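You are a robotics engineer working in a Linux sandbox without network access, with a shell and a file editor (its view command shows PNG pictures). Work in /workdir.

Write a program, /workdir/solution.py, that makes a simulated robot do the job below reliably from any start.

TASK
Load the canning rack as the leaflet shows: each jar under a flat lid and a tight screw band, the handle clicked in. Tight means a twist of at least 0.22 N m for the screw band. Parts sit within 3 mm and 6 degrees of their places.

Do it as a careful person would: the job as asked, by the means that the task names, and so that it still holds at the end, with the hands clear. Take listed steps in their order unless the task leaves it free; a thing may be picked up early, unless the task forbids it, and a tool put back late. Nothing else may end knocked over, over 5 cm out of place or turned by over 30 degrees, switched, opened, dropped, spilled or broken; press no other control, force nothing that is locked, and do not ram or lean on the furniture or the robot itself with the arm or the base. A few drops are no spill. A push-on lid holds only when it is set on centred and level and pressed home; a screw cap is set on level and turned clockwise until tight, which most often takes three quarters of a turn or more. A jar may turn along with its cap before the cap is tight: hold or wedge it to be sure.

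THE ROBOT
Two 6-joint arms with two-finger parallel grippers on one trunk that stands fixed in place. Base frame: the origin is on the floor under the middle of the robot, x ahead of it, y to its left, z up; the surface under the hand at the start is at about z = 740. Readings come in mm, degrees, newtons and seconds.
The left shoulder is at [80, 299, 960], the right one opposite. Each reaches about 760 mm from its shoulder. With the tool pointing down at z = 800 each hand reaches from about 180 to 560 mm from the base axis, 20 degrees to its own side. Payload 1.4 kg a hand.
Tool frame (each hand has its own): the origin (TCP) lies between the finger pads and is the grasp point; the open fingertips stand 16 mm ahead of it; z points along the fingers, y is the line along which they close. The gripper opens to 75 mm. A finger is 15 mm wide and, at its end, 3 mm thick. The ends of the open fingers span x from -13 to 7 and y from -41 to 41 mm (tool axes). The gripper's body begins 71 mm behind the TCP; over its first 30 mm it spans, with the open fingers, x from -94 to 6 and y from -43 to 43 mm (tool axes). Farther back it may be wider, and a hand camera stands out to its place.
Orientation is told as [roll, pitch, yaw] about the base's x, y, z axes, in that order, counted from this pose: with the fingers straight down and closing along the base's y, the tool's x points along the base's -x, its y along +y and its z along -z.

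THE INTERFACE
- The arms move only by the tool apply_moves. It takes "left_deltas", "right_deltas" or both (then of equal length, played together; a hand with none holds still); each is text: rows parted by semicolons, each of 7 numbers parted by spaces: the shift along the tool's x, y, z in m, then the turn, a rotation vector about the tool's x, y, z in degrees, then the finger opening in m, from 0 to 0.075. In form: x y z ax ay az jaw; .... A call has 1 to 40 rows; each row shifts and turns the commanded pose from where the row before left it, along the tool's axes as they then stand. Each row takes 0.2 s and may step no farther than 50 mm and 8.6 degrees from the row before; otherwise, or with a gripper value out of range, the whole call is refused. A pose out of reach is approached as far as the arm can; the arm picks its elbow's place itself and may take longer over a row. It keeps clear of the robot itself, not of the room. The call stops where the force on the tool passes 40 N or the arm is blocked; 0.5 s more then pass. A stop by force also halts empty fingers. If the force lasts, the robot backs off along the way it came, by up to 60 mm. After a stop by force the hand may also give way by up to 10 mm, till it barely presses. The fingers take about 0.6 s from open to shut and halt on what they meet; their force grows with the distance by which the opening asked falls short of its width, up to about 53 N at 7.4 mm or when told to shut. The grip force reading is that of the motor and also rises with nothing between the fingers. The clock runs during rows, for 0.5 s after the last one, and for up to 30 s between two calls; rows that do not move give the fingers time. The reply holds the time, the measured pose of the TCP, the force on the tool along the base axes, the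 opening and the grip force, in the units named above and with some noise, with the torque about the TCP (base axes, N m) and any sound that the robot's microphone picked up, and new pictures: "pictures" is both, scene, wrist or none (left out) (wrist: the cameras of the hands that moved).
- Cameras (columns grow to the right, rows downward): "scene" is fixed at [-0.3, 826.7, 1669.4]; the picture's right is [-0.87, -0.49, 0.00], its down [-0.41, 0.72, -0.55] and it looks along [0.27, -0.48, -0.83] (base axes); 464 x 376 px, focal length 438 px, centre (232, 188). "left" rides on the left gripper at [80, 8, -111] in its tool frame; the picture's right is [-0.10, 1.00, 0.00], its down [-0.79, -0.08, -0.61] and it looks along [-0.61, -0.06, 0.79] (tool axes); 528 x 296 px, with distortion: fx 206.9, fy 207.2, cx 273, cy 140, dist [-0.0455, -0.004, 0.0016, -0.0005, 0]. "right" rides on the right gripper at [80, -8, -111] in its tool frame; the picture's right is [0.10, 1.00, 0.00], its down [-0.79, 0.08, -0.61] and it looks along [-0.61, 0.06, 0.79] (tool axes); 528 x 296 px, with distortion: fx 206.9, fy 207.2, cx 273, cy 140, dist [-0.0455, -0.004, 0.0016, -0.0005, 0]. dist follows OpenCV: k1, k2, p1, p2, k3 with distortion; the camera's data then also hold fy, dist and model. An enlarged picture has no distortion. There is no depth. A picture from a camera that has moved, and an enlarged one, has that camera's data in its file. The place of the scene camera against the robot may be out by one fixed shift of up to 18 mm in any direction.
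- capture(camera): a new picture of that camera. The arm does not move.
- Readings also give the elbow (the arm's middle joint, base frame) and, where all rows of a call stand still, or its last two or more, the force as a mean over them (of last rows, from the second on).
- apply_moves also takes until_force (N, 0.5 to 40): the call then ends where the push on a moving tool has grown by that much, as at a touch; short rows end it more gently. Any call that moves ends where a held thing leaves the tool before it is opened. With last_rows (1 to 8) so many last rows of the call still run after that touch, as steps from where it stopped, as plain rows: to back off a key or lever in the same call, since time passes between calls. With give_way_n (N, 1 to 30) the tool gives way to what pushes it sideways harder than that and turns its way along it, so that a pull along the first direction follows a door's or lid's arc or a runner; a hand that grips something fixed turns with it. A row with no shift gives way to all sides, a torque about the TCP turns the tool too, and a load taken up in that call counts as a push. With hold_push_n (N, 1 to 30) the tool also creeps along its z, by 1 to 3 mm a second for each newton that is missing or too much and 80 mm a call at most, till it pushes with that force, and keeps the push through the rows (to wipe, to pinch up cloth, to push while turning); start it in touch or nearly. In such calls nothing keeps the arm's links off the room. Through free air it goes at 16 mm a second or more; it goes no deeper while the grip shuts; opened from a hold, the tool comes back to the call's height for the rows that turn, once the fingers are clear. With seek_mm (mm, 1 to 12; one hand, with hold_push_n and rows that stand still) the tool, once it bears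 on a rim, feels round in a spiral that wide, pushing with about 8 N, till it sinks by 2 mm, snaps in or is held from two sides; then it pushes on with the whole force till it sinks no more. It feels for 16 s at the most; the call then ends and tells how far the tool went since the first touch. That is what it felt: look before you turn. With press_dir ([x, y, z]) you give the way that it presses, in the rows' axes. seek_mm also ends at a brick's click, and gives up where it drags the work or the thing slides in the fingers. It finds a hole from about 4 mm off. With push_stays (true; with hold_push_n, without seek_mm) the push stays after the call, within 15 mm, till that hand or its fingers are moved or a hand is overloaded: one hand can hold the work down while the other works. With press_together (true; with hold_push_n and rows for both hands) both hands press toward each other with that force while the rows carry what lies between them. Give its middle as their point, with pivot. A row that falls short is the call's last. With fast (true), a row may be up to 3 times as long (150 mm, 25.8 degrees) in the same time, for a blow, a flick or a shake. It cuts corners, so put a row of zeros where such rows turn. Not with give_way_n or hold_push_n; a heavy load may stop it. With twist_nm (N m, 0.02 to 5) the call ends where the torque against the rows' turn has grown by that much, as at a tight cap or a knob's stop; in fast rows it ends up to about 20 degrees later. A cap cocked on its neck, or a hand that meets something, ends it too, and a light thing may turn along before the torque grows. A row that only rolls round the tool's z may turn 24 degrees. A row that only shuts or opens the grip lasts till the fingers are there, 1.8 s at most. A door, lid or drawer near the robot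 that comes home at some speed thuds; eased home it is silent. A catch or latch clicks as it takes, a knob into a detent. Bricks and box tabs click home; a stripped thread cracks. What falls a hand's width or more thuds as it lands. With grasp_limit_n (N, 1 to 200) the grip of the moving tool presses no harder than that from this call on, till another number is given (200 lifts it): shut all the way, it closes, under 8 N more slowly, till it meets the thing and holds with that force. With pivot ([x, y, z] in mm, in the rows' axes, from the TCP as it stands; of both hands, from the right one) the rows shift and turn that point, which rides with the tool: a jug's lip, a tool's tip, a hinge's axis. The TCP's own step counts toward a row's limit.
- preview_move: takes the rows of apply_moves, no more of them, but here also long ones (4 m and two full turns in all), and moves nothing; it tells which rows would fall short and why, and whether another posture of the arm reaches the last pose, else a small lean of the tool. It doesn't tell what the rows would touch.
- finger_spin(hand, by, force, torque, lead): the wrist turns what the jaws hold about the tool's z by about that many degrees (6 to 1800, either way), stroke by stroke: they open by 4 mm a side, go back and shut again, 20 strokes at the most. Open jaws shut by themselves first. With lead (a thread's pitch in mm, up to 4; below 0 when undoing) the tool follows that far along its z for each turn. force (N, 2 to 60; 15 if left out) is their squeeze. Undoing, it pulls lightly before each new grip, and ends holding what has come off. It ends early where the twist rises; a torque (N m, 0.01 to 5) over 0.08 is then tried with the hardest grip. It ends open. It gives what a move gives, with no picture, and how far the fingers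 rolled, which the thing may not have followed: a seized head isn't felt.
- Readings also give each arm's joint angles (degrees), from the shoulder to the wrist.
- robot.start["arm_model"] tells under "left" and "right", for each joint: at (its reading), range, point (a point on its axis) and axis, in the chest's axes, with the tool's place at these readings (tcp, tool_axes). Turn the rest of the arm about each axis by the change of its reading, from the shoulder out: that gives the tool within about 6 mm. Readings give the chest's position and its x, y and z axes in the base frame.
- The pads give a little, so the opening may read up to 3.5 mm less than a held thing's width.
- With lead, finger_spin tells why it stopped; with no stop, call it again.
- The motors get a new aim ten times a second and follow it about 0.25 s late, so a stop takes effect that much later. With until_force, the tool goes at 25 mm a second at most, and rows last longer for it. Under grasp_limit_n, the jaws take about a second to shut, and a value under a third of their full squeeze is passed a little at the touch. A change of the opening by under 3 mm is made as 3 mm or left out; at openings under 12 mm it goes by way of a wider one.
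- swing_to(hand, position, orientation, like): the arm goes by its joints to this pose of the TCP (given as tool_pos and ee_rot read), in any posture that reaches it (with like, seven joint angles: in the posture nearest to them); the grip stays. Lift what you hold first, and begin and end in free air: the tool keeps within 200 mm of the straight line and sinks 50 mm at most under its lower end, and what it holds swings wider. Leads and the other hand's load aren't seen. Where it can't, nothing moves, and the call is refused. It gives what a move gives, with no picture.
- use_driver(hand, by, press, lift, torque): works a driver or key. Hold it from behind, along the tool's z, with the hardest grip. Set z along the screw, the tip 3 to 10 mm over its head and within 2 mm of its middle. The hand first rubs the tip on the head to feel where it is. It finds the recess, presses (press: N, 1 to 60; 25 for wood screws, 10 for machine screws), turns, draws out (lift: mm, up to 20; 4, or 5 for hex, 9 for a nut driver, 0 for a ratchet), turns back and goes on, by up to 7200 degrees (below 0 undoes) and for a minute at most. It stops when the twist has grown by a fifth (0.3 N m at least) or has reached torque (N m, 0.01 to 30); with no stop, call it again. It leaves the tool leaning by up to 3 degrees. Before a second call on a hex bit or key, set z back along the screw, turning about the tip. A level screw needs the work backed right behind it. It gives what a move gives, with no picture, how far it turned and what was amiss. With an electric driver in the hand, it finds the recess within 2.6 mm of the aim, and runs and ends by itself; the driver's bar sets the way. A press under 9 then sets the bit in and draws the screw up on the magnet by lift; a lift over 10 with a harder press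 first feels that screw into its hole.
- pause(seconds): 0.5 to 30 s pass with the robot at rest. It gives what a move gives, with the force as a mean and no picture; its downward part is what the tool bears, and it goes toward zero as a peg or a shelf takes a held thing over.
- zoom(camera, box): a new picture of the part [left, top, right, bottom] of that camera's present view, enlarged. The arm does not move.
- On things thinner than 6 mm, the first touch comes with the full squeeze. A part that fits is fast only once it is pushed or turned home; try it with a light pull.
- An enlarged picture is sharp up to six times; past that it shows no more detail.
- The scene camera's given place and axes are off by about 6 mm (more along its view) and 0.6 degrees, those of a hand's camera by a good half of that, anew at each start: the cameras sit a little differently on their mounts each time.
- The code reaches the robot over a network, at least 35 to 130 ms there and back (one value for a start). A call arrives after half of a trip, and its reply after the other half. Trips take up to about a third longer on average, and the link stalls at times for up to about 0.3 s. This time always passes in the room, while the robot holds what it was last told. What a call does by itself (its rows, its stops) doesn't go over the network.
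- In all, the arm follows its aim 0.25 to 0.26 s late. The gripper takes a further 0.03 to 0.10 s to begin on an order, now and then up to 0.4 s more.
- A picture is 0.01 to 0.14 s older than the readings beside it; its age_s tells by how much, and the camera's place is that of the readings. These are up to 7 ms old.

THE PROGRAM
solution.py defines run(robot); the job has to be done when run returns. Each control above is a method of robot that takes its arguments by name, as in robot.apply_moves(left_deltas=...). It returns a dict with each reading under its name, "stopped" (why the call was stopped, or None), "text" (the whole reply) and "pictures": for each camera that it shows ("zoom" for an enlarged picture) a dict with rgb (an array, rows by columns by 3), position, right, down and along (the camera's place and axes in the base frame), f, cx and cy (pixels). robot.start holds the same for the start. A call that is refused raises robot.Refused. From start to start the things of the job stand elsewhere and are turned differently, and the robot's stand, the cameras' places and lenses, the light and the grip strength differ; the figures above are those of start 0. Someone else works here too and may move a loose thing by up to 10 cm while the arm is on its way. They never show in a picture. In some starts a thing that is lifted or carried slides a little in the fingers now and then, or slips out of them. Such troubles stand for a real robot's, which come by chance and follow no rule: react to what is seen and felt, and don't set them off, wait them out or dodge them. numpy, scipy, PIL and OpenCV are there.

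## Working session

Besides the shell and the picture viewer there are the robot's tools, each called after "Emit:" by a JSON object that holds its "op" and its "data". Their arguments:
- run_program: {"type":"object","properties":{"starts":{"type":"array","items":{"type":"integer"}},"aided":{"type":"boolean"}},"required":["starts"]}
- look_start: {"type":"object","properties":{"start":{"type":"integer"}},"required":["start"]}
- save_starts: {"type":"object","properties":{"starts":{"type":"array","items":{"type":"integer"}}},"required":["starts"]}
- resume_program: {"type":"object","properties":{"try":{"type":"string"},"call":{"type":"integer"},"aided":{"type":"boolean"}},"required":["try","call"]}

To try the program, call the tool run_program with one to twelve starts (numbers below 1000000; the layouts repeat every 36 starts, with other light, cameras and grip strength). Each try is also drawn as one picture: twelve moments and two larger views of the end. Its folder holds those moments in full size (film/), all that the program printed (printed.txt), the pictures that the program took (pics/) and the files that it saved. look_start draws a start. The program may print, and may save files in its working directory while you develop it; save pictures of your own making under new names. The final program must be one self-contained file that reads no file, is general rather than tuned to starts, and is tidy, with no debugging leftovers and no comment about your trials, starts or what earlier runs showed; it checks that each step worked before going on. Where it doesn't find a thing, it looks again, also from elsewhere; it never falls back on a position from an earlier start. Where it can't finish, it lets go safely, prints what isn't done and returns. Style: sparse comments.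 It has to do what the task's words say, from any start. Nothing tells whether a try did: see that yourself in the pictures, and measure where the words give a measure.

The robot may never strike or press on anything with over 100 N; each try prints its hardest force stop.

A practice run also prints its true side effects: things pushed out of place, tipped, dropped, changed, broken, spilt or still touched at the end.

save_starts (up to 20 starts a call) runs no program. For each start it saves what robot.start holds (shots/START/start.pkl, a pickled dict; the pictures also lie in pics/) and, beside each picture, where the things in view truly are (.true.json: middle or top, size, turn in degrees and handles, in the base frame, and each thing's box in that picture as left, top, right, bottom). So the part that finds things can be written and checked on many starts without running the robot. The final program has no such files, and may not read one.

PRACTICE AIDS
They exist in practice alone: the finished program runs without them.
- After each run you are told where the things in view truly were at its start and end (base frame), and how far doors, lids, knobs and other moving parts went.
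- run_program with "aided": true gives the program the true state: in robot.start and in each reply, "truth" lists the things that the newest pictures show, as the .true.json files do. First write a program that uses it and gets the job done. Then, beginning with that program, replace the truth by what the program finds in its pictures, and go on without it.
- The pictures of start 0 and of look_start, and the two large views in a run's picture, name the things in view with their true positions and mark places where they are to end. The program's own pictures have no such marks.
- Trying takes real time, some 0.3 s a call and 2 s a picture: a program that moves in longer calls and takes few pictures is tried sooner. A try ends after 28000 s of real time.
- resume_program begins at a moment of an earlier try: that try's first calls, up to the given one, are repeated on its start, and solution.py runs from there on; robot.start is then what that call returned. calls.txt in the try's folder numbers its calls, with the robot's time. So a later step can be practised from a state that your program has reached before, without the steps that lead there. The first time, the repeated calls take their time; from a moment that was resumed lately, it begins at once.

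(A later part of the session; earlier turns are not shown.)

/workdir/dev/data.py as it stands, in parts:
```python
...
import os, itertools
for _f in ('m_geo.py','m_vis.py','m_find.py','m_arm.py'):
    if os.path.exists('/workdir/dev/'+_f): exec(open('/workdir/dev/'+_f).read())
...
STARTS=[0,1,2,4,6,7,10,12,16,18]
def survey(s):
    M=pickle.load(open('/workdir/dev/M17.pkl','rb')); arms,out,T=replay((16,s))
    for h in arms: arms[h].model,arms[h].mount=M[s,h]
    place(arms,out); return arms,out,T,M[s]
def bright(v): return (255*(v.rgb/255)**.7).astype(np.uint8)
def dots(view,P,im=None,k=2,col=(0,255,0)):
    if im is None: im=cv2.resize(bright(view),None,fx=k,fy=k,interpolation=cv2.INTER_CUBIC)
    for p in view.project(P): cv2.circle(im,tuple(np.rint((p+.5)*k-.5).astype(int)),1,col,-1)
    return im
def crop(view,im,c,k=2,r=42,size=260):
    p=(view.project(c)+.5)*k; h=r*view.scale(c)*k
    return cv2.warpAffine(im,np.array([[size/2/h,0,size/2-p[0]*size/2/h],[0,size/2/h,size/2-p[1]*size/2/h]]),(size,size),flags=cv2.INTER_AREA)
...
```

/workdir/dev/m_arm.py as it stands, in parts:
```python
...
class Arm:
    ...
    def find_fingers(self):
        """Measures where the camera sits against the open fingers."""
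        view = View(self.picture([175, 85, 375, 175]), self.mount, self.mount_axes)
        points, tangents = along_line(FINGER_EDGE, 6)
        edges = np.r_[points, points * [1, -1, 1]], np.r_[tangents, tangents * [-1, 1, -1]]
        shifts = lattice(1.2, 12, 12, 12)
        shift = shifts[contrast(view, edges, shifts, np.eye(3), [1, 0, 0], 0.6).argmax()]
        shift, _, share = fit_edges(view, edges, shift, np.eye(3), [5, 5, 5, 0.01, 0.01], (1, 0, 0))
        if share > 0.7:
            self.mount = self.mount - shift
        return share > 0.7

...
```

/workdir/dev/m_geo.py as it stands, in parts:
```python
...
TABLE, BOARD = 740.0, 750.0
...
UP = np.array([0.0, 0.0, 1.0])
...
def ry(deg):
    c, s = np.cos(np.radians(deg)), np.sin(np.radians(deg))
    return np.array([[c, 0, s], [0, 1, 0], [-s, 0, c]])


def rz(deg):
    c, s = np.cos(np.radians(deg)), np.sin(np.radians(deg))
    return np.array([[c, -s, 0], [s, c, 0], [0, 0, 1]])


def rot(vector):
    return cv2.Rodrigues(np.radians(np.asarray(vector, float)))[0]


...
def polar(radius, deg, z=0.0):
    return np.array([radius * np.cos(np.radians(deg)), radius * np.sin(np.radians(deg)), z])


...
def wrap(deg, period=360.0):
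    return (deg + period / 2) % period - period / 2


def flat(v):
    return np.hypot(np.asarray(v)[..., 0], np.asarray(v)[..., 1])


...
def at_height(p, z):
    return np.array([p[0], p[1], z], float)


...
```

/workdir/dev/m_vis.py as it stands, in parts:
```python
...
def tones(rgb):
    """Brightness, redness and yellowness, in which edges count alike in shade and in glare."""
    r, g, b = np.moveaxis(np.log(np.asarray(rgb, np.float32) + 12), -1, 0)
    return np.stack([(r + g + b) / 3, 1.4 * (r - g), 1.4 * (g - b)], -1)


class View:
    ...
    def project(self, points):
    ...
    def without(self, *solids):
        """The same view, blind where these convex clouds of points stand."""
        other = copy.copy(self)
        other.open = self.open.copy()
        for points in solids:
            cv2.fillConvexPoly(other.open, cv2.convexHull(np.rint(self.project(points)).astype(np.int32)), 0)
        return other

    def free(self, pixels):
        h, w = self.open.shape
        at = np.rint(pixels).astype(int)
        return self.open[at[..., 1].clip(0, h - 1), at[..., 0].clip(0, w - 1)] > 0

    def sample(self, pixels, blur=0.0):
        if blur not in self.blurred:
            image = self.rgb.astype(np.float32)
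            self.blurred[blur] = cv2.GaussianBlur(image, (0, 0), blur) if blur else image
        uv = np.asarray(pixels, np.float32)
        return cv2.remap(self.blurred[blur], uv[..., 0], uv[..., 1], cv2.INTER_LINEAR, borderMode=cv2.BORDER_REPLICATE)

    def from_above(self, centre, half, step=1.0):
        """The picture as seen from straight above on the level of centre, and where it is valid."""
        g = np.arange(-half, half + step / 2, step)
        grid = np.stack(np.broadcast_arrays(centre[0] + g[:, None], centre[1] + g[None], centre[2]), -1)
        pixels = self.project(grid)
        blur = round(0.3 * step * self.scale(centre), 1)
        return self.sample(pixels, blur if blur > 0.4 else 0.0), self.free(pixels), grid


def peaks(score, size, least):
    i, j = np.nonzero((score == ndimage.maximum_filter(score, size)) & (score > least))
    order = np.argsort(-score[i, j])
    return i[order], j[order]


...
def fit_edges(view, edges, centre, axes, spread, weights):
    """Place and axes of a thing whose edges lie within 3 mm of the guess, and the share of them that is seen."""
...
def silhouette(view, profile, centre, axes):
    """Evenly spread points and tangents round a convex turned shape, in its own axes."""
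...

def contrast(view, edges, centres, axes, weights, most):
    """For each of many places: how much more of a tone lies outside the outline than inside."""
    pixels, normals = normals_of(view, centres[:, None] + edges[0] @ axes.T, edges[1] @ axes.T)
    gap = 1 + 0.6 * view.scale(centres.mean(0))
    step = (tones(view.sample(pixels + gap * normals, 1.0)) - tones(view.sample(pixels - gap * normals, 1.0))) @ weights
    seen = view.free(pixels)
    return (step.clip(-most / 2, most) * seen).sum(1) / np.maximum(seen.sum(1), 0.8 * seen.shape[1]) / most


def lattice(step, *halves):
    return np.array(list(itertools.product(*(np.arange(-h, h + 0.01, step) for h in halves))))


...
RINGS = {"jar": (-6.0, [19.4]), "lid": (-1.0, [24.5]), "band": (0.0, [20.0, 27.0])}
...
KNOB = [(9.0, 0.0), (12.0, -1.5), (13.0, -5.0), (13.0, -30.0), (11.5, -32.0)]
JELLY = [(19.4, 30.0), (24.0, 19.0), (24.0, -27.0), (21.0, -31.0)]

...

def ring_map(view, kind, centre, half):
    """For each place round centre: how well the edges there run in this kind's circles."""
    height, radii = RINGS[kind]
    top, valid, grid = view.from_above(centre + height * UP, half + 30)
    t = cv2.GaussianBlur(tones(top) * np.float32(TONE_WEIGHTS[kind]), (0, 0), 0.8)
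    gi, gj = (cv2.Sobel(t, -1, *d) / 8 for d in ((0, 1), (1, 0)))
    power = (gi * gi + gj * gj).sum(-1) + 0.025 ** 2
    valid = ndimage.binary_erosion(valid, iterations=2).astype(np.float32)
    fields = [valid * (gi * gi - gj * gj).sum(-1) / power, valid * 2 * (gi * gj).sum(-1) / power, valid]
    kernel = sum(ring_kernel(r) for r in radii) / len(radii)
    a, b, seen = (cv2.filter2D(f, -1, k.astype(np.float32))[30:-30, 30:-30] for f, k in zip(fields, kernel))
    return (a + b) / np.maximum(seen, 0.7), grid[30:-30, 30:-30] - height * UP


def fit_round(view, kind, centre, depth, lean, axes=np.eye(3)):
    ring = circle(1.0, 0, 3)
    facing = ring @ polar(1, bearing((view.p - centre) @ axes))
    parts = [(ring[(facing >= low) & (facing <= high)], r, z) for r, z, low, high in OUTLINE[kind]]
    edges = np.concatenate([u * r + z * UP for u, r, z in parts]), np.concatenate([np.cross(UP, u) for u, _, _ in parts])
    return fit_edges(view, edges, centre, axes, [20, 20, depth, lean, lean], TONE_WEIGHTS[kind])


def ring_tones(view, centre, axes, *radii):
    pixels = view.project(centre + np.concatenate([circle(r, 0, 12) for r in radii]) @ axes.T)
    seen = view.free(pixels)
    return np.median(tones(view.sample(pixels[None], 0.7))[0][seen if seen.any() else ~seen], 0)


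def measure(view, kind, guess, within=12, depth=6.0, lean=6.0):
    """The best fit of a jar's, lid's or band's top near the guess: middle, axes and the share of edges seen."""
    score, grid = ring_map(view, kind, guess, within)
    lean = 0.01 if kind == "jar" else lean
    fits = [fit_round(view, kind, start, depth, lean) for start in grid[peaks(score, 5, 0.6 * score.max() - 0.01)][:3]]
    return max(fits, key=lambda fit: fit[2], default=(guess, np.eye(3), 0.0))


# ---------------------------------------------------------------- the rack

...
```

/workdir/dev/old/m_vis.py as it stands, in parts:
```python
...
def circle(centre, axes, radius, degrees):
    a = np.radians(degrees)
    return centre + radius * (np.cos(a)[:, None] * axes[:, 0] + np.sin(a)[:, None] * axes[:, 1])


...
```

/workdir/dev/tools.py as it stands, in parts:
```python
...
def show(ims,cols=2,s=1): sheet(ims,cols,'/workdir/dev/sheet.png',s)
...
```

```bash
cd /workdir/dev; cat > d1.py <<'E'
from data import *
import time
Z={'jar':824,'lid':772,'band':760}
rows=[]
for s in STARTS:
    arms,out,T,rack=survey(s); rt=[t for t in T if 'rack' in t['name']][0]; off=rack[:2]-rt['centre'][:2]
    for e in out:
        if e['zoom'] or e['note'] not in ('first','jars','lids','right'): continue
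        v=e['view']
        for k in Z:
            if (k=='jar')!=(e['note']=='jars') and e['note']!='first': continue
            ahead=v.axes[:,2]*[1,1,0]; c=at_height(v.p+200*ahead/np.linalg.norm(ahead),Z[k])
            score,grid=ring_map(v,k,c,280)
            i,j=peaks(score,25,.2)
            for st,sc in list(zip(grid[i,j],score[i,j]))[:14]:
                if flat(st-at_height(rack,0))<125 or np.linalg.norm(st-v.p)>480: continue
                p,A,q=fit_round(v,k,st,6,.01 if k=='jar' else 5)
                tr=[t for t in T if flat(np.array(t['centre'])+[*off,0]-p)<20]
                lab=[kk for kk in NAME if tr and NAME[kk]==tr[0]['name']]
                dz=-7*UP*(k=='jar')
                rows.append(dict(s=s,n=e['n'],k=k,p=p,sc=sc,q=q,lab=lab[0] if lab else '-',d=np.linalg.norm(p-v.p),inn=ring_tones(v,p+dz,A,5,10,15),rim=ring_tones(v,p+dz,A,22.5,24),out=ring_tones(v,p+dz,A,33,37),
                  im=crop(v,bright(v),p,1,45,64)))
pickle.dump(rows,open('rows.pkl','wb')); print(len(rows))
E
time python3 d1.py; cat > d2.py <<'E'
from data import *
rows=pickle.load(open('rows.pkl','rb'))
for k in ('jar','lid','band'):
    for lab in ('jar','lid','band','-'):
        R=[r for r in rows if r['k']==k and r['lab']==lab]
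        if len(R)<3: continue
        X=np.array([np.r_[r['sc'],r['q'],r['inn'],r['rim'],r['out']] for r in R])
        print(k,lab,len(R)); print(np.percentile(X,[3,25,50,75,97],axis=0))
E
python3 d2.py
```

```text
3326
jar jar 184
[[0.35 0.45 3.67 0.23 0.07 4.17 0.29 0.22 4.28 0.22 0.15]
 [0.7  0.79 3.82 1.44 0.17 4.31 0.41 0.33 4.47 0.34 0.45]
 [0.83 0.94 3.95 1.68 0.22 4.41 0.49 0.39 4.56 0.41 0.5 ]
 [0.89 0.97 4.17 1.86 0.27 4.49 0.58 0.42 4.67 0.44 0.54]
 [0.93 1.   5.29 2.09 0.37 4.67 0.68 0.46 4.84 0.49 0.6 ]]
jar lid 3
[[0.62 0.61 4.43 0.21 0.5  4.6  0.26 0.32 4.65 0.37 0.53]
 [0.64 0.65 4.46 0.28 0.53 4.63 0.27 0.41 4.68 0.37 0.55]
 [0.67 0.7  4.5  0.35 0.56 4.66 0.27 0.51 4.72 0.37 0.57]
 [0.69 0.73 4.81 0.37 0.73 4.69 0.29 0.61 4.74 0.39 0.58]
 [0.71 0.76 5.08 0.39 0.88 4.72 0.3  0.7  4.76 0.4  0.59]]
jar - 440
[[ 0.26  0.25  3.59 -0.57 -0.11  4.05 -0.3  -0.01  4.21 -0.06  0.05]
 [ 0.31  0.35  4.03  0.21  0.2   4.33  0.21  0.25  4.46  0.2   0.24]
 [ 0.35  0.43  4.38  0.4   0.39  4.52  0.34  0.39  4.6   0.32  0.42]
 [ 0.42  0.56  4.73  0.55  0.52  4.75  0.43  0.47  4.83  0.42  0.5 ]
 [ 0.72  0.75  5.12  0.67  1.06  5.11  0.52  0.79  5.12  0.49  0.64]]
lid jar 16
[[0.31 0.51 3.88 0.45 0.11 3.94 0.46 0.23 4.13 0.38 0.4 ]
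 [0.34 0.67 3.95 0.51 0.19 4.06 0.49 0.42 4.27 0.42 0.48]
 [0.38 0.72 4.03 0.54 0.25 4.15 0.5  0.46 4.33 0.43 0.51]
 [0.41 0.76 4.17 0.56 0.35 4.22 0.53 0.51 4.39 0.46 0.53]
 [0.45 0.81 4.37 0.65 0.39 4.37 0.56 0.54 4.56 0.47 0.57]]
lid lid 470
[[0.4  0.48 4.23 0.02 0.33 4.28 0.06 0.32 4.25 0.27 0.37]
 [0.73 0.8  4.64 0.16 0.81 4.6  0.19 0.74 4.46 0.36 0.47]
 [0.82 0.92 4.92 0.26 1.02 4.85 0.28 0.87 4.57 0.4  0.53]
 [0.88 0.99 5.19 0.31 1.09 5.12 0.33 0.94 4.7  0.43 0.6 ]
 [0.92 1.02 5.47 0.37 1.17 5.39 0.39 1.03 4.9  0.47 0.66]]
lid band 271
[[ 0.46  0.58  4.2   0.13  0.22  4.54 -0.    0.04  4.35  0.12  0.3 ]
 [ 0.62  0.74  4.39  0.33  0.41  4.78  0.07  0.11  4.58  0.31  0.44]
 [ 0.77  0.78  4.5   0.38  0.49  4.99  0.11  0.17  4.69  0.37  0.51]
 [ 0.8   0.87  4.62  0.41  0.58  5.21  0.15  0.21  4.82  0.41  0.58]
 [ 0.85  1.    4.81  0.46  0.64  5.47  0.23  0.3   5.01  0.47  0.65]]
lid - 697
[[ 0.27  0.26  3.61 -0.62  0.08  3.64 -0.4   0.1   3.76 -0.25  0.13]
 [ 0.31  0.39  4.21  0.08  0.27  4.3   0.07  0.2   4.48  0.1   0.27]
 [ 0.37  0.53  4.47  0.27  0.49  4.6   0.18  0.33  4.69  0.23  0.44]
 [ 0.52  0.77  4.69  0.39  0.58  4.76  0.33  0.51  4.86  0.3   0.5 ]
 [ 0.82  0.98  5.05  0.5   0.71  5.06  0.45  0.63  5.09  0.43  0.61]]
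band jar 11
[[0.28 0.37 3.92 0.4  0.15 4.06 0.37 0.34 4.23 0.37 0.41]
 [0.29 0.4  4.03 0.49 0.18 4.16 0.46 0.4  4.31 0.43 0.47]
 [0.3  0.45 4.11 0.51 0.19 4.21 0.49 0.46 4.38 0.44 0.5 ]
 [0.33 0.47 4.23 0.56 0.31 4.31 0.51 0.47 4.45 0.46 0.54]
 [0.36 0.53 4.39 0.63 0.46 4.43 0.55 0.5  4.61 0.47 0.56]]
band lid 418
[[0.34 0.33 4.31 0.02 0.37 4.24 0.09 0.41 4.28 0.26 0.38]
 [0.57 0.48 4.68 0.15 0.79 4.55 0.24 0.71 4.48 0.36 0.47]
 [0.64 0.52 4.96 0.26 1.02 4.75 0.31 0.84 4.59 0.4  0.54]
 [0.68 0.58 5.23 0.31 1.09 4.96 0.35 0.94 4.7  0.42 0.61]
 [0.77 0.7  5.46 0.37 1.18 5.34 0.42 1.07 4.89 0.47 0.67]]
band band 270
[[ 0.44  0.54  4.19  0.1   0.2   4.55 -0.01  0.01  4.34  0.1   0.29]
 [ 0.68  0.77  4.36  0.33  0.41  4.82  0.04  0.09  4.56  0.31  0.43]
 [ 0.83  0.84  4.48  0.38  0.49  5.04  0.09  0.14  4.68  0.37  0.52]
 [ 0.91  0.93  4.6   0.42  0.57  5.31  0.13  0.18  4.79  0.41  0.58]
 [ 0.95  1.    4.8   0.46  0.64  5.57  0.19  0.3   4.98  0.47  0.65]]
band - 545
[[ 0.22  0.23  3.66 -0.63  0.12  3.79 -0.28  0.11  3.92 -0.28  0.12]
 [ 0.27  0.38  4.24  0.1   0.3   4.42  0.07  0.19  4.49  0.09  0.25]
 [ 0.39  0.49  4.47  0.26  0.5   4.61  0.17  0.3   4.69  0.23  0.45]
 [ 0.61  0.61  4.66  0.38  0.6   4.76  0.29  0.47  4.85  0.3   0.51]
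 [ 0.85  0.88  4.99  0.49  1.03  5.04  0.44  0.91  5.1   0.43  0.63]]
real	1m11.522s
user	1m11.463s
sys	0m0.710s
```

```bash
cd /workdir/dev; cat > d2.py <<'E'
from data import *
rows=pickle.load(open('rows.pkl','rb'))
def ok(r):
    inn,rim,out=r['inn'],r['rim'],r['out']
    if r['k']=='jar': return r['q']>.55 and r['sc']>.45 and (inn[1]>.9 or (inn[0]>out[0] and inn[2]<.33 and inn[1]>.1 and r['q']>.75))
    if r['k']=='lid': return r['q']>.6 and r['sc']>.5 and inn[1]<.45 and (min(inn[2],rim[2])>.68 or (inn[0]>5.2 and rim[2]>.3))
    return r['q']>.55 and r['sc']>.42 and abs(rim[1])<.26 and rim[2]<.36 and inn[2]<.72
ims=[]
for s in STARTS:
    line=[]
    for k in ('jar','lid','band'):
        C=[]
        for r in sorted([r for r in rows if r['s']==s and r['k']==k and ok(r)],key=lambda r:-r['q']*r['sc']):
            for c in C:
                if flat(c[0]['p']-r['p'])<28: c.append(r); break
            else: C.append([r])
        print(s,k,[(len(c),round(c[0]['q']*c[0]['sc'],2)) for c in C], [c[0]['p'].round().tolist() for c in C[6:]])
        L=[c[0]['im'] for c in C][:8]; line+=L+[np.zeros((64,64,3),np.uint8)]*(8-len(L))
    ims+=line
show(ims,24,1)
E
python3 d2.py | sed 's/np.float[0-9]*//g'
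```

```text
0 jar [(2, (0.92)), (3, (0.91)), (3, (0.9)), (1, (0.89)), (2, (0.87)), (3, (0.86))] []
0 lid [(7, (0.92)), (6, (0.91)), (5, (0.88)), (6, (0.87)), (8, (0.86)), (7, (0.83))] []
0 band [(10, (0.93)), (6, (0.76)), (9, (0.71)), (7, (0.71)), (8, (0.7)), (1, (0.48)), (6, (0.4))] [[570.0, 79.0, 759.0]]
1 jar [(3, (0.85)), (3, (0.84)), (2, (0.83)), (2, (0.81)), (1, (0.7))] []
1 lid [(8, (0.93)), (10, (0.93)), (5, (0.93)), (7, (0.92)), (6, (0.91)), (4, (0.9))] []
1 band [(11, (0.96)), (7, (0.96)), (7, (0.75)), (3, (0.65)), (4, (0.56)), (5, (0.47))] []
2 jar [(3, (0.92)), (3, (0.92)), (5, (0.84)), (2, (0.81)), (3, (0.66)), (1, (0.63))] []
2 lid [(6, (0.94)), (10, (0.94)), (8, (0.9)), (9, (0.82)), (6, (0.8)), (6, (0.75)), (1, (0.71))] [[463.0, -85.0, 760.0]]
2 band [(10, (0.9)), (5, (0.75)), (5, (0.63)), (11, (0.59)), (2, (0.38)), (2, (0.36)), (1, (0.29))] [[444.0, -251.0, 763.0]]
4 jar [(3, (0.93)), (5, (0.89)), (2, (0.88)), (2, (0.83)), (3, (0.72))] []
4 lid [(11, (0.94)), (4, (0.92)), (7, (0.92)), (6, (0.87)), (7, (0.86)), (5, (0.8))] []
4 band [(11, (0.96)), (9, (0.95)), (7, (0.93)), (9, (0.76)), (5, (0.48)), (2, (0.44))] []
6 jar [(2, (0.9)), (4, (0.88)), (2, (0.88)), (2, (0.86)), (3, (0.81)), (1, (0.79))] []
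6 lid [(5, (0.93)), (10, (0.92)), (7, (0.9)), (6, (0.86)), (6, (0.82)), (4, (0.78))] []
6 band [(7, (0.95)), (6, (0.95)), (9, (0.76)), (2, (0.75)), (6, (0.66)), (3, (0.46))] []
7 jar [(3, (0.9)), (3, (0.9)), (4, (0.88)), (1, (0.86)), (4, (0.83)), (1, (0.64))] []
7 lid [(10, (0.95)), (8, (0.94)), (7, (0.9)), (6, (0.86)), (6, (0.82)), (7, (0.8)), (1, (0.62))] [[455.0, 49.0, 751.0]]
7 band [(9, (0.95)), (9, (0.92)), (2, (0.67)), (2, (0.66)), (5, (0.64)), (7, (0.6)), (1, (0.43)), (1, (0.39))] [[373.0, 32.0, 762.0], [456.0, 32.0, 761.0]]
10 jar [(2, (1.02)), (2, (0.92)), (2, (0.91)), (4, (0.9)), (2, (0.9))] []
10 lid [(6, (0.9)), (6, (0.88)), (7, (0.84)), (5, (0.79)), (4, (0.74)), (3, (0.67))] []
10 band [(8, (0.95)), (11, (0.95)), (6, (0.91)), (8, (0.77)), (3, (0.74)), (4, (0.39)), (1, (0.32)), (1, (0.31))] [[354.0, -19.0, 762.0], [763.0, 107.0, 768.0]]
12 jar [(5, (0.89)), (3, (0.88)), (4, (0.85)), (5, (0.81)), (3, (0.78)), (3, (0.75))] []
12 lid [(5, (0.93)), (7, (0.92)), (7, (0.91)), (10, (0.88)), (6, (0.85)), (8, (0.81))] []
12 band [(10, (0.95)), (8, (0.94)), (8, (0.87)), (2, (0.68)), (6, (0.66)), (2, (0.59))] []
16 jar [(4, (0.87)), (3, (0.85)), (2, (0.84)), (4, (0.83)), (3, (0.71))] []
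16 lid [(7, (0.92)), (4, (0.92)), (7, (0.89)), (8, (0.88)), (9, (0.85)), (5, (0.79))] []
16 band [(9, (0.94)), (7, (0.93)), (12, (0.82)), (6, (0.76)), (2, (0.61)), (1, (0.28))] []
18 jar [(3, (1.04)), (5, (0.92)), (4, (0.89)), (3, (0.86)), (3, (0.83))] []
18 lid [(7, (0.93)), (6, (0.91)), (9, (0.84)), (6, (0.82)), (10, (0.8)), (9, (0.8))] []
18 band [(11, (0.94)), (8, (0.92)), (5, (0.77)), (6, (0.71)), (10, (0.63)), (2, (0.58)), (1, (0.41)), (1, (0.31))] [[459.0, -51.0, 755.0], [459.0, 40.0, 761.0]]
```

View /workdir/dev/sheet.png

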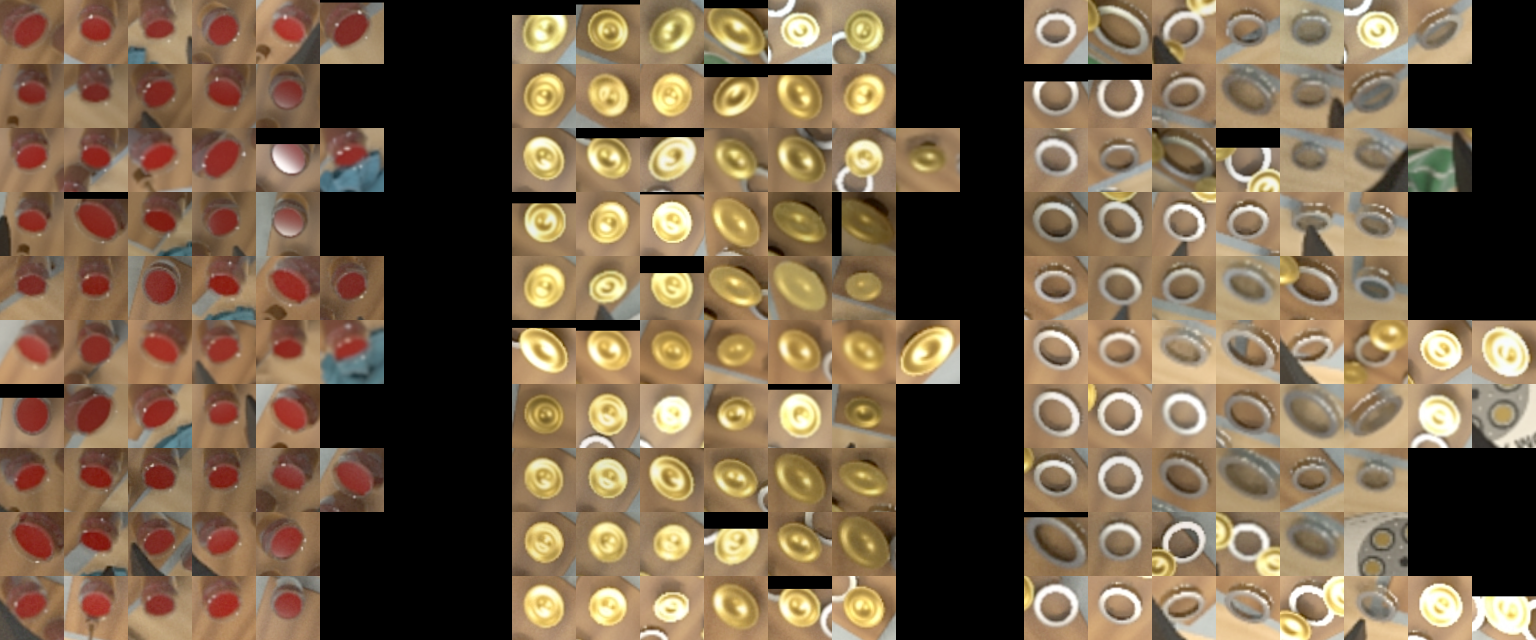

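```bash
cd /workdir/dev; python3 - <<'E'
s=open('m_vis.py').read()
s=s.replace('''    def from_above(self, centre, half, step=1.0):
        """The picture as seen from straight above on the level of centre, and where it is valid."""
        g = np.arange(-half, half + step / 2, step)
        grid = np.stack(np.broadcast_arrays(centre[0] + g[:, None], centre[1] + g[None], centre[2]), -1)
''','''    def footprint(self, z):
        """Middle and half width of what the picture shows well on a level."""
        grid = at_height(self.p, z) + lattice(20, 420, 420, 0)
        grid = grid[self.free(self.project(grid)) & (flat(grid - self.p) < 1.5 * (self.p[2] - z))]
        low, high = (grid.min(0), grid.max(0)) if len(grid) else (at_height(self.p, z),) * 2
        return (low + high) / 2, int((high - low).max() / 2 + 20)

    def from_above(self, centre, half, step=1.0, axes=np.eye(3)):
        """The picture as seen square on to a plane through centre, and where it is valid."""
        g = np.arange(-half, half + step / 2, step)
        grid = centre + g[:, None, None] * axes[:, 0] + g[None, :, None] * axes[:, 1]
''')
s=s.replace('''def ring_map(view, kind, centre, half):''','''def ring_map(view, kind, centre, half, axes=np.eye(3)):''')
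s=s.replace('''view.from_above(centre + height * UP, half + 30)''','''view.from_above(centre + height * axes[:, 2], half + 30, 1.0, axes)''')
s=s.replace('''grid[30:-30, 30:-30] - height * UP''','''grid[30:-30, 30:-30] - height * axes[:, 2]''')
a=s.index('def measure('); b=s.index('# ---------------------------------------------------------------- the rack')
s=s[:a]+'''def measure(view, kind, guess, within=12, depth=6.0, axes=np.eye(3)):
    """The best fit of a jar's, lid's or band's top near the guess: middle, axes and the share of edges seen."""
    best = guess, axes, 0.0
    leans = [np.zeros(3)] + [polar(16, a) for a in range(0, 360, 60)] * (kind != "jar")
    for lean in leans:
        plane = rot(lean) @ axes
        score, grid = ring_map(view, kind, guess, within, plane)
        for start in grid[peaks(score, 5, max(0.7 * score.max(), 0.2))][:2]:
            fit = fit_round(view, kind, start, depth, 0.01 if kind == "jar" else 8.0, plane)
            best = max(best, fit, key=lambda f: f[2])
        if best[2] > 0.8:
            break
    return best


def coloured_like(view, kind, centre, axes):
    centre = centre + RINGS[kind][0] * axes[:, 2]
    inner, rim, outer = (ring_tones(view, centre, axes, *radii) for radii in ((5, 10, 15), (22.5, 24), (33, 37)))
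    if kind == "jar":
        return inner[1] > 0.9 or (inner[0] > outer[0] - 0.2 and inner[1] > 0.08 and inner[2] < 0.25 + 0.2 * inner[1])
    if kind == "lid":
        return inner[1] < 0.45 and (min(inner[2], rim[2]) > 0.66 or (inner[0] > 5.2 and rim[2] > 0.28))
    return abs(rim[1]) < 0.28 and rim[2] < 0.38 and inner[2] < 0.75 and inner[0] < 5.3


def find_round(view, kind, z, allowed):
    """Merit and place of all that looks like this kind on a level."""
    score, grid = ring_map(view, kind, *view.footprint(z))
    found = []
    for i, j in list(zip(*peaks(score, 25, 0.3)))[:30]:
        if allowed(grid[i, j]) and coloured_like(view, kind, grid[i, j], np.eye(3)):
            centre, axes, share = measure(view, kind, grid[i, j], 3)
            if share > 0.6 and share * score[i, j] > 0.27 and coloured_like(view, kind, centre, axes):
                found.append((share * score[i, j], centre))
    return found


def blobs(view, z, weights, radius, least):
    """Places on a level where a tone stands out from what lies round it."""
    top, valid, grid = view.from_above(*view.footprint(z), 2.0)
    field, valid = tones(top) @ np.float32(weights), valid.astype(np.float32)
    near, far = (cv2.GaussianBlur(field * valid, (0, 0), s) / (cv2.GaussianBlur(valid, (0, 0), s) + 1e-3)
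                 for s in (radius / 4, radius))
    return grid[peaks((near - far) * valid, radius, least)][:5]


def measure_knob(view, guess, within=12, depth=4.0):
    edges = silhouette(view, KNOB, guess, np.eye(3))
    centres = guess + lattice(2.0, within, within, 0)
    merit = contrast(view, edges, centres, np.eye(3), [-1, 0, 0], 0.5)
    centre = centres[merit.argmax()]
    edges = silhouette(view, KNOB, centre, np.eye(3))
    centre, _, share = fit_edges(view, edges, centre, np.eye(3), [20, 20, depth, 0.01, 0.01], (1, 0.5, 0.5))
    inside = ring_tones(view, centre - 16 * UP, np.eye(3), 3, 7)
    return share * merit.max() * (np.abs(inside[1:]).max() < 0.25), centre


def find_knob(view, allowed):
    fits = [measure_knob(view, at_height(spot, KNOB_TOP), 16) for spot in blobs(view, KNOB_TOP - 16, (-1, 0, 0), 14, 0.2)
            if allowed(spot)]
    return [fit for fit in fits if fit[0] > 0.4]


def lying_axes(heading):
    return rz(heading) @ ry(90)


def measure_lying(view, guess, within=12):
    """Merit, middle and the mouth's heading of a jar on its side."""
    fits = []
    for heading in range(0, 360, 12):
        axes = lying_axes(heading)
        edges, centres = silhouette(view, JELLY, guess, axes), guess + lattice(3.0, within, within, 0)
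        merit = contrast(view, edges, centres, axes, JELLY_TONE, 0.25, 2.5)
        fits.append((merit.max(), centres[merit.argmax()], heading))
    first = max(fits, key=lambda f: f[0])
    other = max((f for f in fits if abs(wrap(f[2] - first[2])) > 140), key=lambda f: f[0])
    fits = []
    for _, centre, rough in (first, other):
        for heading in rough + np.arange(-9, 10, 3.0):
            axes = lying_axes(heading)
            edges, centres = silhouette(view, JELLY, centre, axes), centre + lattice(1.0, 3, 3, 0)
            merit = contrast(view, edges, centres, axes, JELLY_TONE, 0.25, 1.2)
            fits.append((merit.max(), centres[merit.argmax()], heading))
    return max(fits, key=lambda f: f[0])


def find_lying(view, allowed):
    fits = [measure_lying(view, spot) for spot in blobs(view, BOARD + 23, JELLY_TONE, 28, 0.1) if allowed(spot)]
    return [fit for fit in fits if fit[0] > 0.4]


'''+s[b:]
s=s.replace('''def contrast(view, edges, centres, axes, weights, most):
    """For each of many places: how much more of a tone lies outside the outline than inside."""''','''def contrast(view, edges, centres, axes, weights, most, gap=0.6):
    """For each of many places: how much more of a tone lies inside the outline than outside."""''')
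s=s.replace("gap = 1 + 0.6 * view.scale","gap = 1 + gap * view.scale")
s=s.replace("step = (tones(view.sample(pixels + gap * normals, 1.0)) - tones(view.sample(pixels - gap * normals, 1.0))) @ weights","step = (tones(view.sample(pixels - gap * normals, 1.0)) - tones(view.sample(pixels + gap * normals, 1.0))) @ weights")
s=s.replace("JELLY = [","KNOB_TOP = 900.0\nJELLY_TONE = (0.0, 0.6, -0.8)\nJELLY = [")
open('m_vis.py','w').write(s)
s=open('m_arm.py').read().replace("np.eye(3), [1, 0, 0], 0.6)","np.eye(3), [-1, 0, 0], 0.6)"); open('m_arm.py','w').write(s)
E
cat > d3.py <<'E'
from data import *
import time
ims=[]
for s in STARTS:
    arms,out,T,rack=survey(s); rt=[t for t in T if 'rack' in t['name']][0]; off=rack[:2]-rt['centre'][:2]
    al=lambda p: flat(p-at_height(rack,0))>130 and p[0]>190
    jars=[np.array(t['centre'])+[*off,0] for t in T if t['name']==NAME['jar'] and t['tilt']<5]; ly=[np.array(t['centre'])+[*off,0] for t in T if t['name']==NAME['jar'] and t['tilt']>5]
    K=[];Y=[]; t0=time.time()
    for e in out:
        if e['hand']=='left' and e['note'] in ('first','jars','cal','tile') and e['n']<36:
            v=e['view']
            for m,c in find_knob(v,al):
                K.append(f"{e['n']}:{m:.2f}{c.round().astype(int)}")
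                if e['zoom'] and m>.6 and len(ims)<12: ims.append(crop(v,dots(v,c+silhouette(v,KNOB,c,np.eye(3))[0]),c-15*UP,2,35))
            if ly and e['note'] in ('jars','tile'):
                v=v.without(*[j+np.r_[circle(30,-37),circle(30,37)] for j in jars])
                for m,c,h in find_lying(v,al):
                    Y.append(f"{e['n']}:{m:.2f}{(c-ly[0]).round().astype(int)}{h:.0f}")
                    if e['zoom']: ims.append(crop(v,dots(v,c+silhouette(v,JELLY,c,lying_axes(h))[0]@lying_axes(h).T),c,2,55))
    print(s,round(time.time()-t0),*K); print('    ',*Y)
show(ims[:24],6,1)
E
python3 d3.py
```

```text
0 1 3:0.74[505 528 907] 10:0.48[524 525 895] 13:0.58[501 521 912] 18:0.84[500 524 911] 20:0.42[497 522 914]
    
1 2 3:0.72[574 466 906] 13:0.59[565 459 912] 18:0.81[566 460 909] 20:0.51[560 459 915] 21:0.48[561 460 914] 22:0.46[561 460 914]
     10:0.75[11 10  6]81 13:0.73[4 3 6]84 14:0.65[3 4 6]87 15:0.66[3 4 6]87 16:0.59[2 2 6]84 18:0.79[ 2 -1  6]84 21:0.61[1 0 6]87
2 1 3:0.66[622 463 904] 13:0.54[612 456 900] 19:0.64[604 462 912] 23:0.47[606 462 911]
    
4 1 13:0.72[583 413 902] 18:0.78[582 418 902] 19:0.57[578 418 905] 21:0.61[578 418 905]
     7:0.76[5 6 6]93 10:0.75[ 7 13  6]93 13:0.79[2 9 6]96 15:0.80[1 8 6]93
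6 1 18:0.75[550 400 910] 20:0.40[547 400 912]
    
7 1 3:0.61[636 482 896] 19:0.78[628 471 906] 23:0.47[620 470 911]
    
10 2 3:0.77[506 404 909] 7:0.40[519 403 897] 10:0.62[515 399 906] 18:0.71[502 403 913]
     7:0.80[7 1 6]96 10:0.75[8 5 6]96 13:0.78[6 4 6]96 15:0.63[5 3 6]96
12 1
    
16 2 18:0.61[614 388 895]
     7:0.85[3 7 5]84 10:0.83[ 5 15  5]84 13:0.75[ 2 10  5]84 15:0.74[ 2 11  5]84 18:0.56[0 4 5]84
18 1 19:0.77[619 462 909] 23:0.51[613 461 913]
     13:0.77[11 10  5]84 17:0.71[8 8 5]84 19:0.72[6 7 5]84 22:0.66[4 5 5]84 23:0.51[5 8 5]87
```

View /workdir/dev/sheet.png

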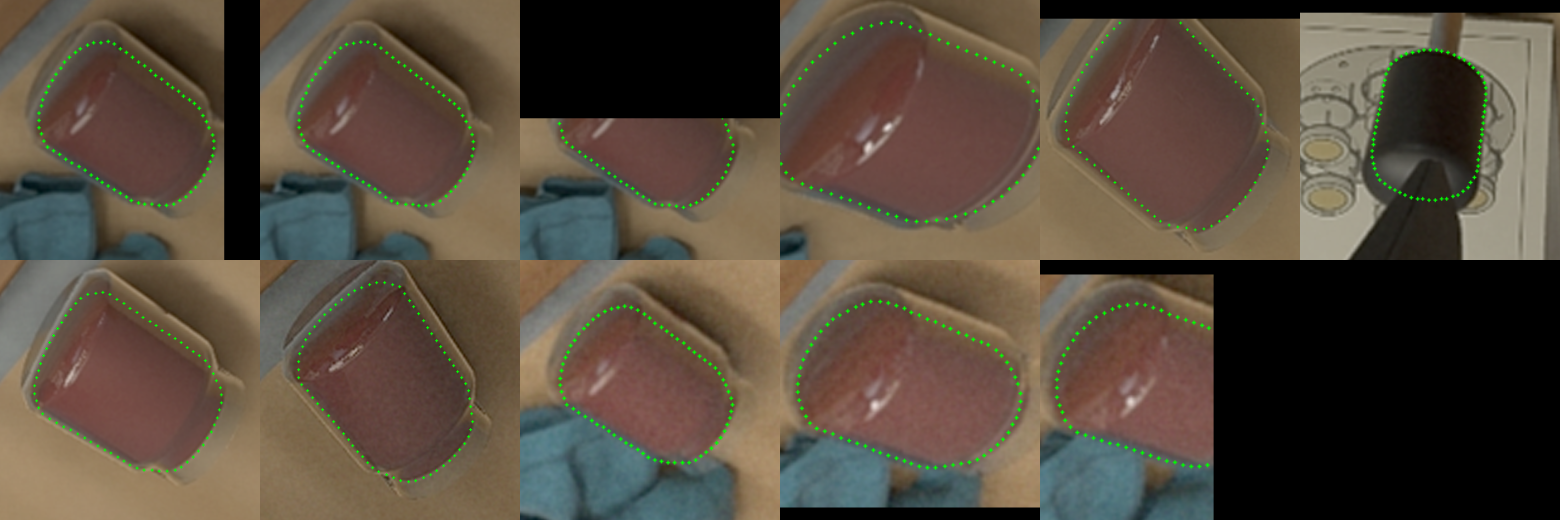

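```bash
cd /workdir/dev; cat > d4.py <<'E'
from data import *
import data
G={0:(500,524),1:(563,460),2:(605,462),4:(578,418),6:(548,400),7:(622,470),10:(502,403),12:(600,395),16:(605,388),18:(613,461)}
V=[]
for s in STARTS:
    arms,out,T,rack=survey(s); g=np.array([*G[s],912.])
    for e in out:
        v=e['view']
        if e['hand']=='left' and e['n']<36 and v.free(v.project(g-18*UP+np.r_[circle(14,-18),circle(14,18)])).mean()>.9 and np.linalg.norm(g-v.p)<400: V.append((s,e['n'],v,g))
def prof(r,L,c): return [(r-c,0),(r-.3*c,-.3*c),(r,-c),(r,-L+c),(r-.3*c,-L+.3*c),(r-c,-L)]
res=[]
for L in (32,35,38,41,44):
  for c in (2,4):
    data.KNOB[:]=prof(13,L,c); R=[measure_knob(v,g,20,10) for s,n,v,g in V]
    res.append((np.mean([r[0] for r in R]),L,c,R)); print(L,c,round(res[-1][0],3))
_,L,c,R=max(res,key=lambda r:r[0]); data.KNOB[:]=prof(13,L,c); ims=[]
for (s,n,v,g),(m,p) in zip(V,R):
    d=(p-v.p); print(s,n,round(m,2),p.round(),(d/-d[2]).round(2)[:2],round(-d[2]))
    if v.focal[0]>300: ims.append(crop(v,dots(v,p+silhouette(v,KNOB,p,np.eye(3))[0]),p-15*UP,2,35))
show(ims[:12],6,1)
E
python3 d4.py
```

```text
32 2 0.764
32 4 0.641
35 2 0.792
35 4 0.795
38 2 0.674
38 4 0.774
41 2 0.533
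41 4 0.659
44 2 0.444
44 4 0.49
0 3 1.0 [498. 520. 913.] [1.08 1.22] 202
0 13 0.95 [496. 521. 915.] [ 1.36 -0.06] 165
0 14 0.8 [492. 521. 918.] [ 1.37 -0.07] 162
0 18 1.01 [498. 523. 913.] [0.81 0.61] 167
0 20 0.89 [494. 520. 918.] [0.81 0.61] 162
0 27 0.57 [503. 529. 907.] [6.8  6.25] 38
1 3 0.99 [565. 460. 911.] [1.48 0.97] 194
1 13 0.84 [559. 461. 915.] [ 1.81 -0.54] 165
1 18 0.99 [565. 460. 911.] [1.23 0.18] 169
1 20 0.94 [557. 459. 917.] [1.23 0.18] 162
1 21 0.93 [557. 459. 917.] [1.23 0.18] 162
1 28 0.57 [569. 466. 907.] [6.58 4.75] 42
2 13 0.83 [598. 459. 911.] [ 2.05 -0.51] 165
2 19 0.88 [602. 461. 914.] [1.53 0.18] 161
2 23 0.88 [596. 461. 917.] [1.52 0.18] 158
4 27 0.6 [575. 420. 909.] [8.53 4.88] 37
6 18 0.94 [544. 401. 915.] [ 1.15 -0.12] 171
6 20 0.89 [540. 401. 918.] [ 1.15 -0.12] 168
7 19 0.95 [624. 470. 909.] [1.58 0.2 ] 173
7 23 0.93 [612. 468. 916.] [1.58 0.2 ] 166
10 3 1.0 [503. 402. 913.] [1.11 0.6 ] 201
10 10 0.83 [503. 401. 913.] [ 1.8  -0.31] 190
10 18 0.93 [500. 403. 915.] [ 0.87 -0.16] 165
10 20 0.78 [497. 403. 918.] [ 0.87 -0.16] 162
12 18 0.0 [596. 389. 912.] [ 1.43 -0.16] 169
12 22 0.1 [618. 386. 909.] [ 1.53 -0.17] 172
12 28 0.59 [618. 428. 908.] [8.68 5.73] 36
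16 28 0.57 [596. 389. 908.] [6.04 4.03] 40
18 13 0.78 [610. 459. 915.] [ 2.   -0.43] 169
18 19 1.0 [614. 461. 912.] [1.48 0.24] 171
18 23 0.93 [606. 460. 918.] [1.48 0.24] 165
18 29 0.56 [616. 464. 908.] [6.13 5.21] 39
```

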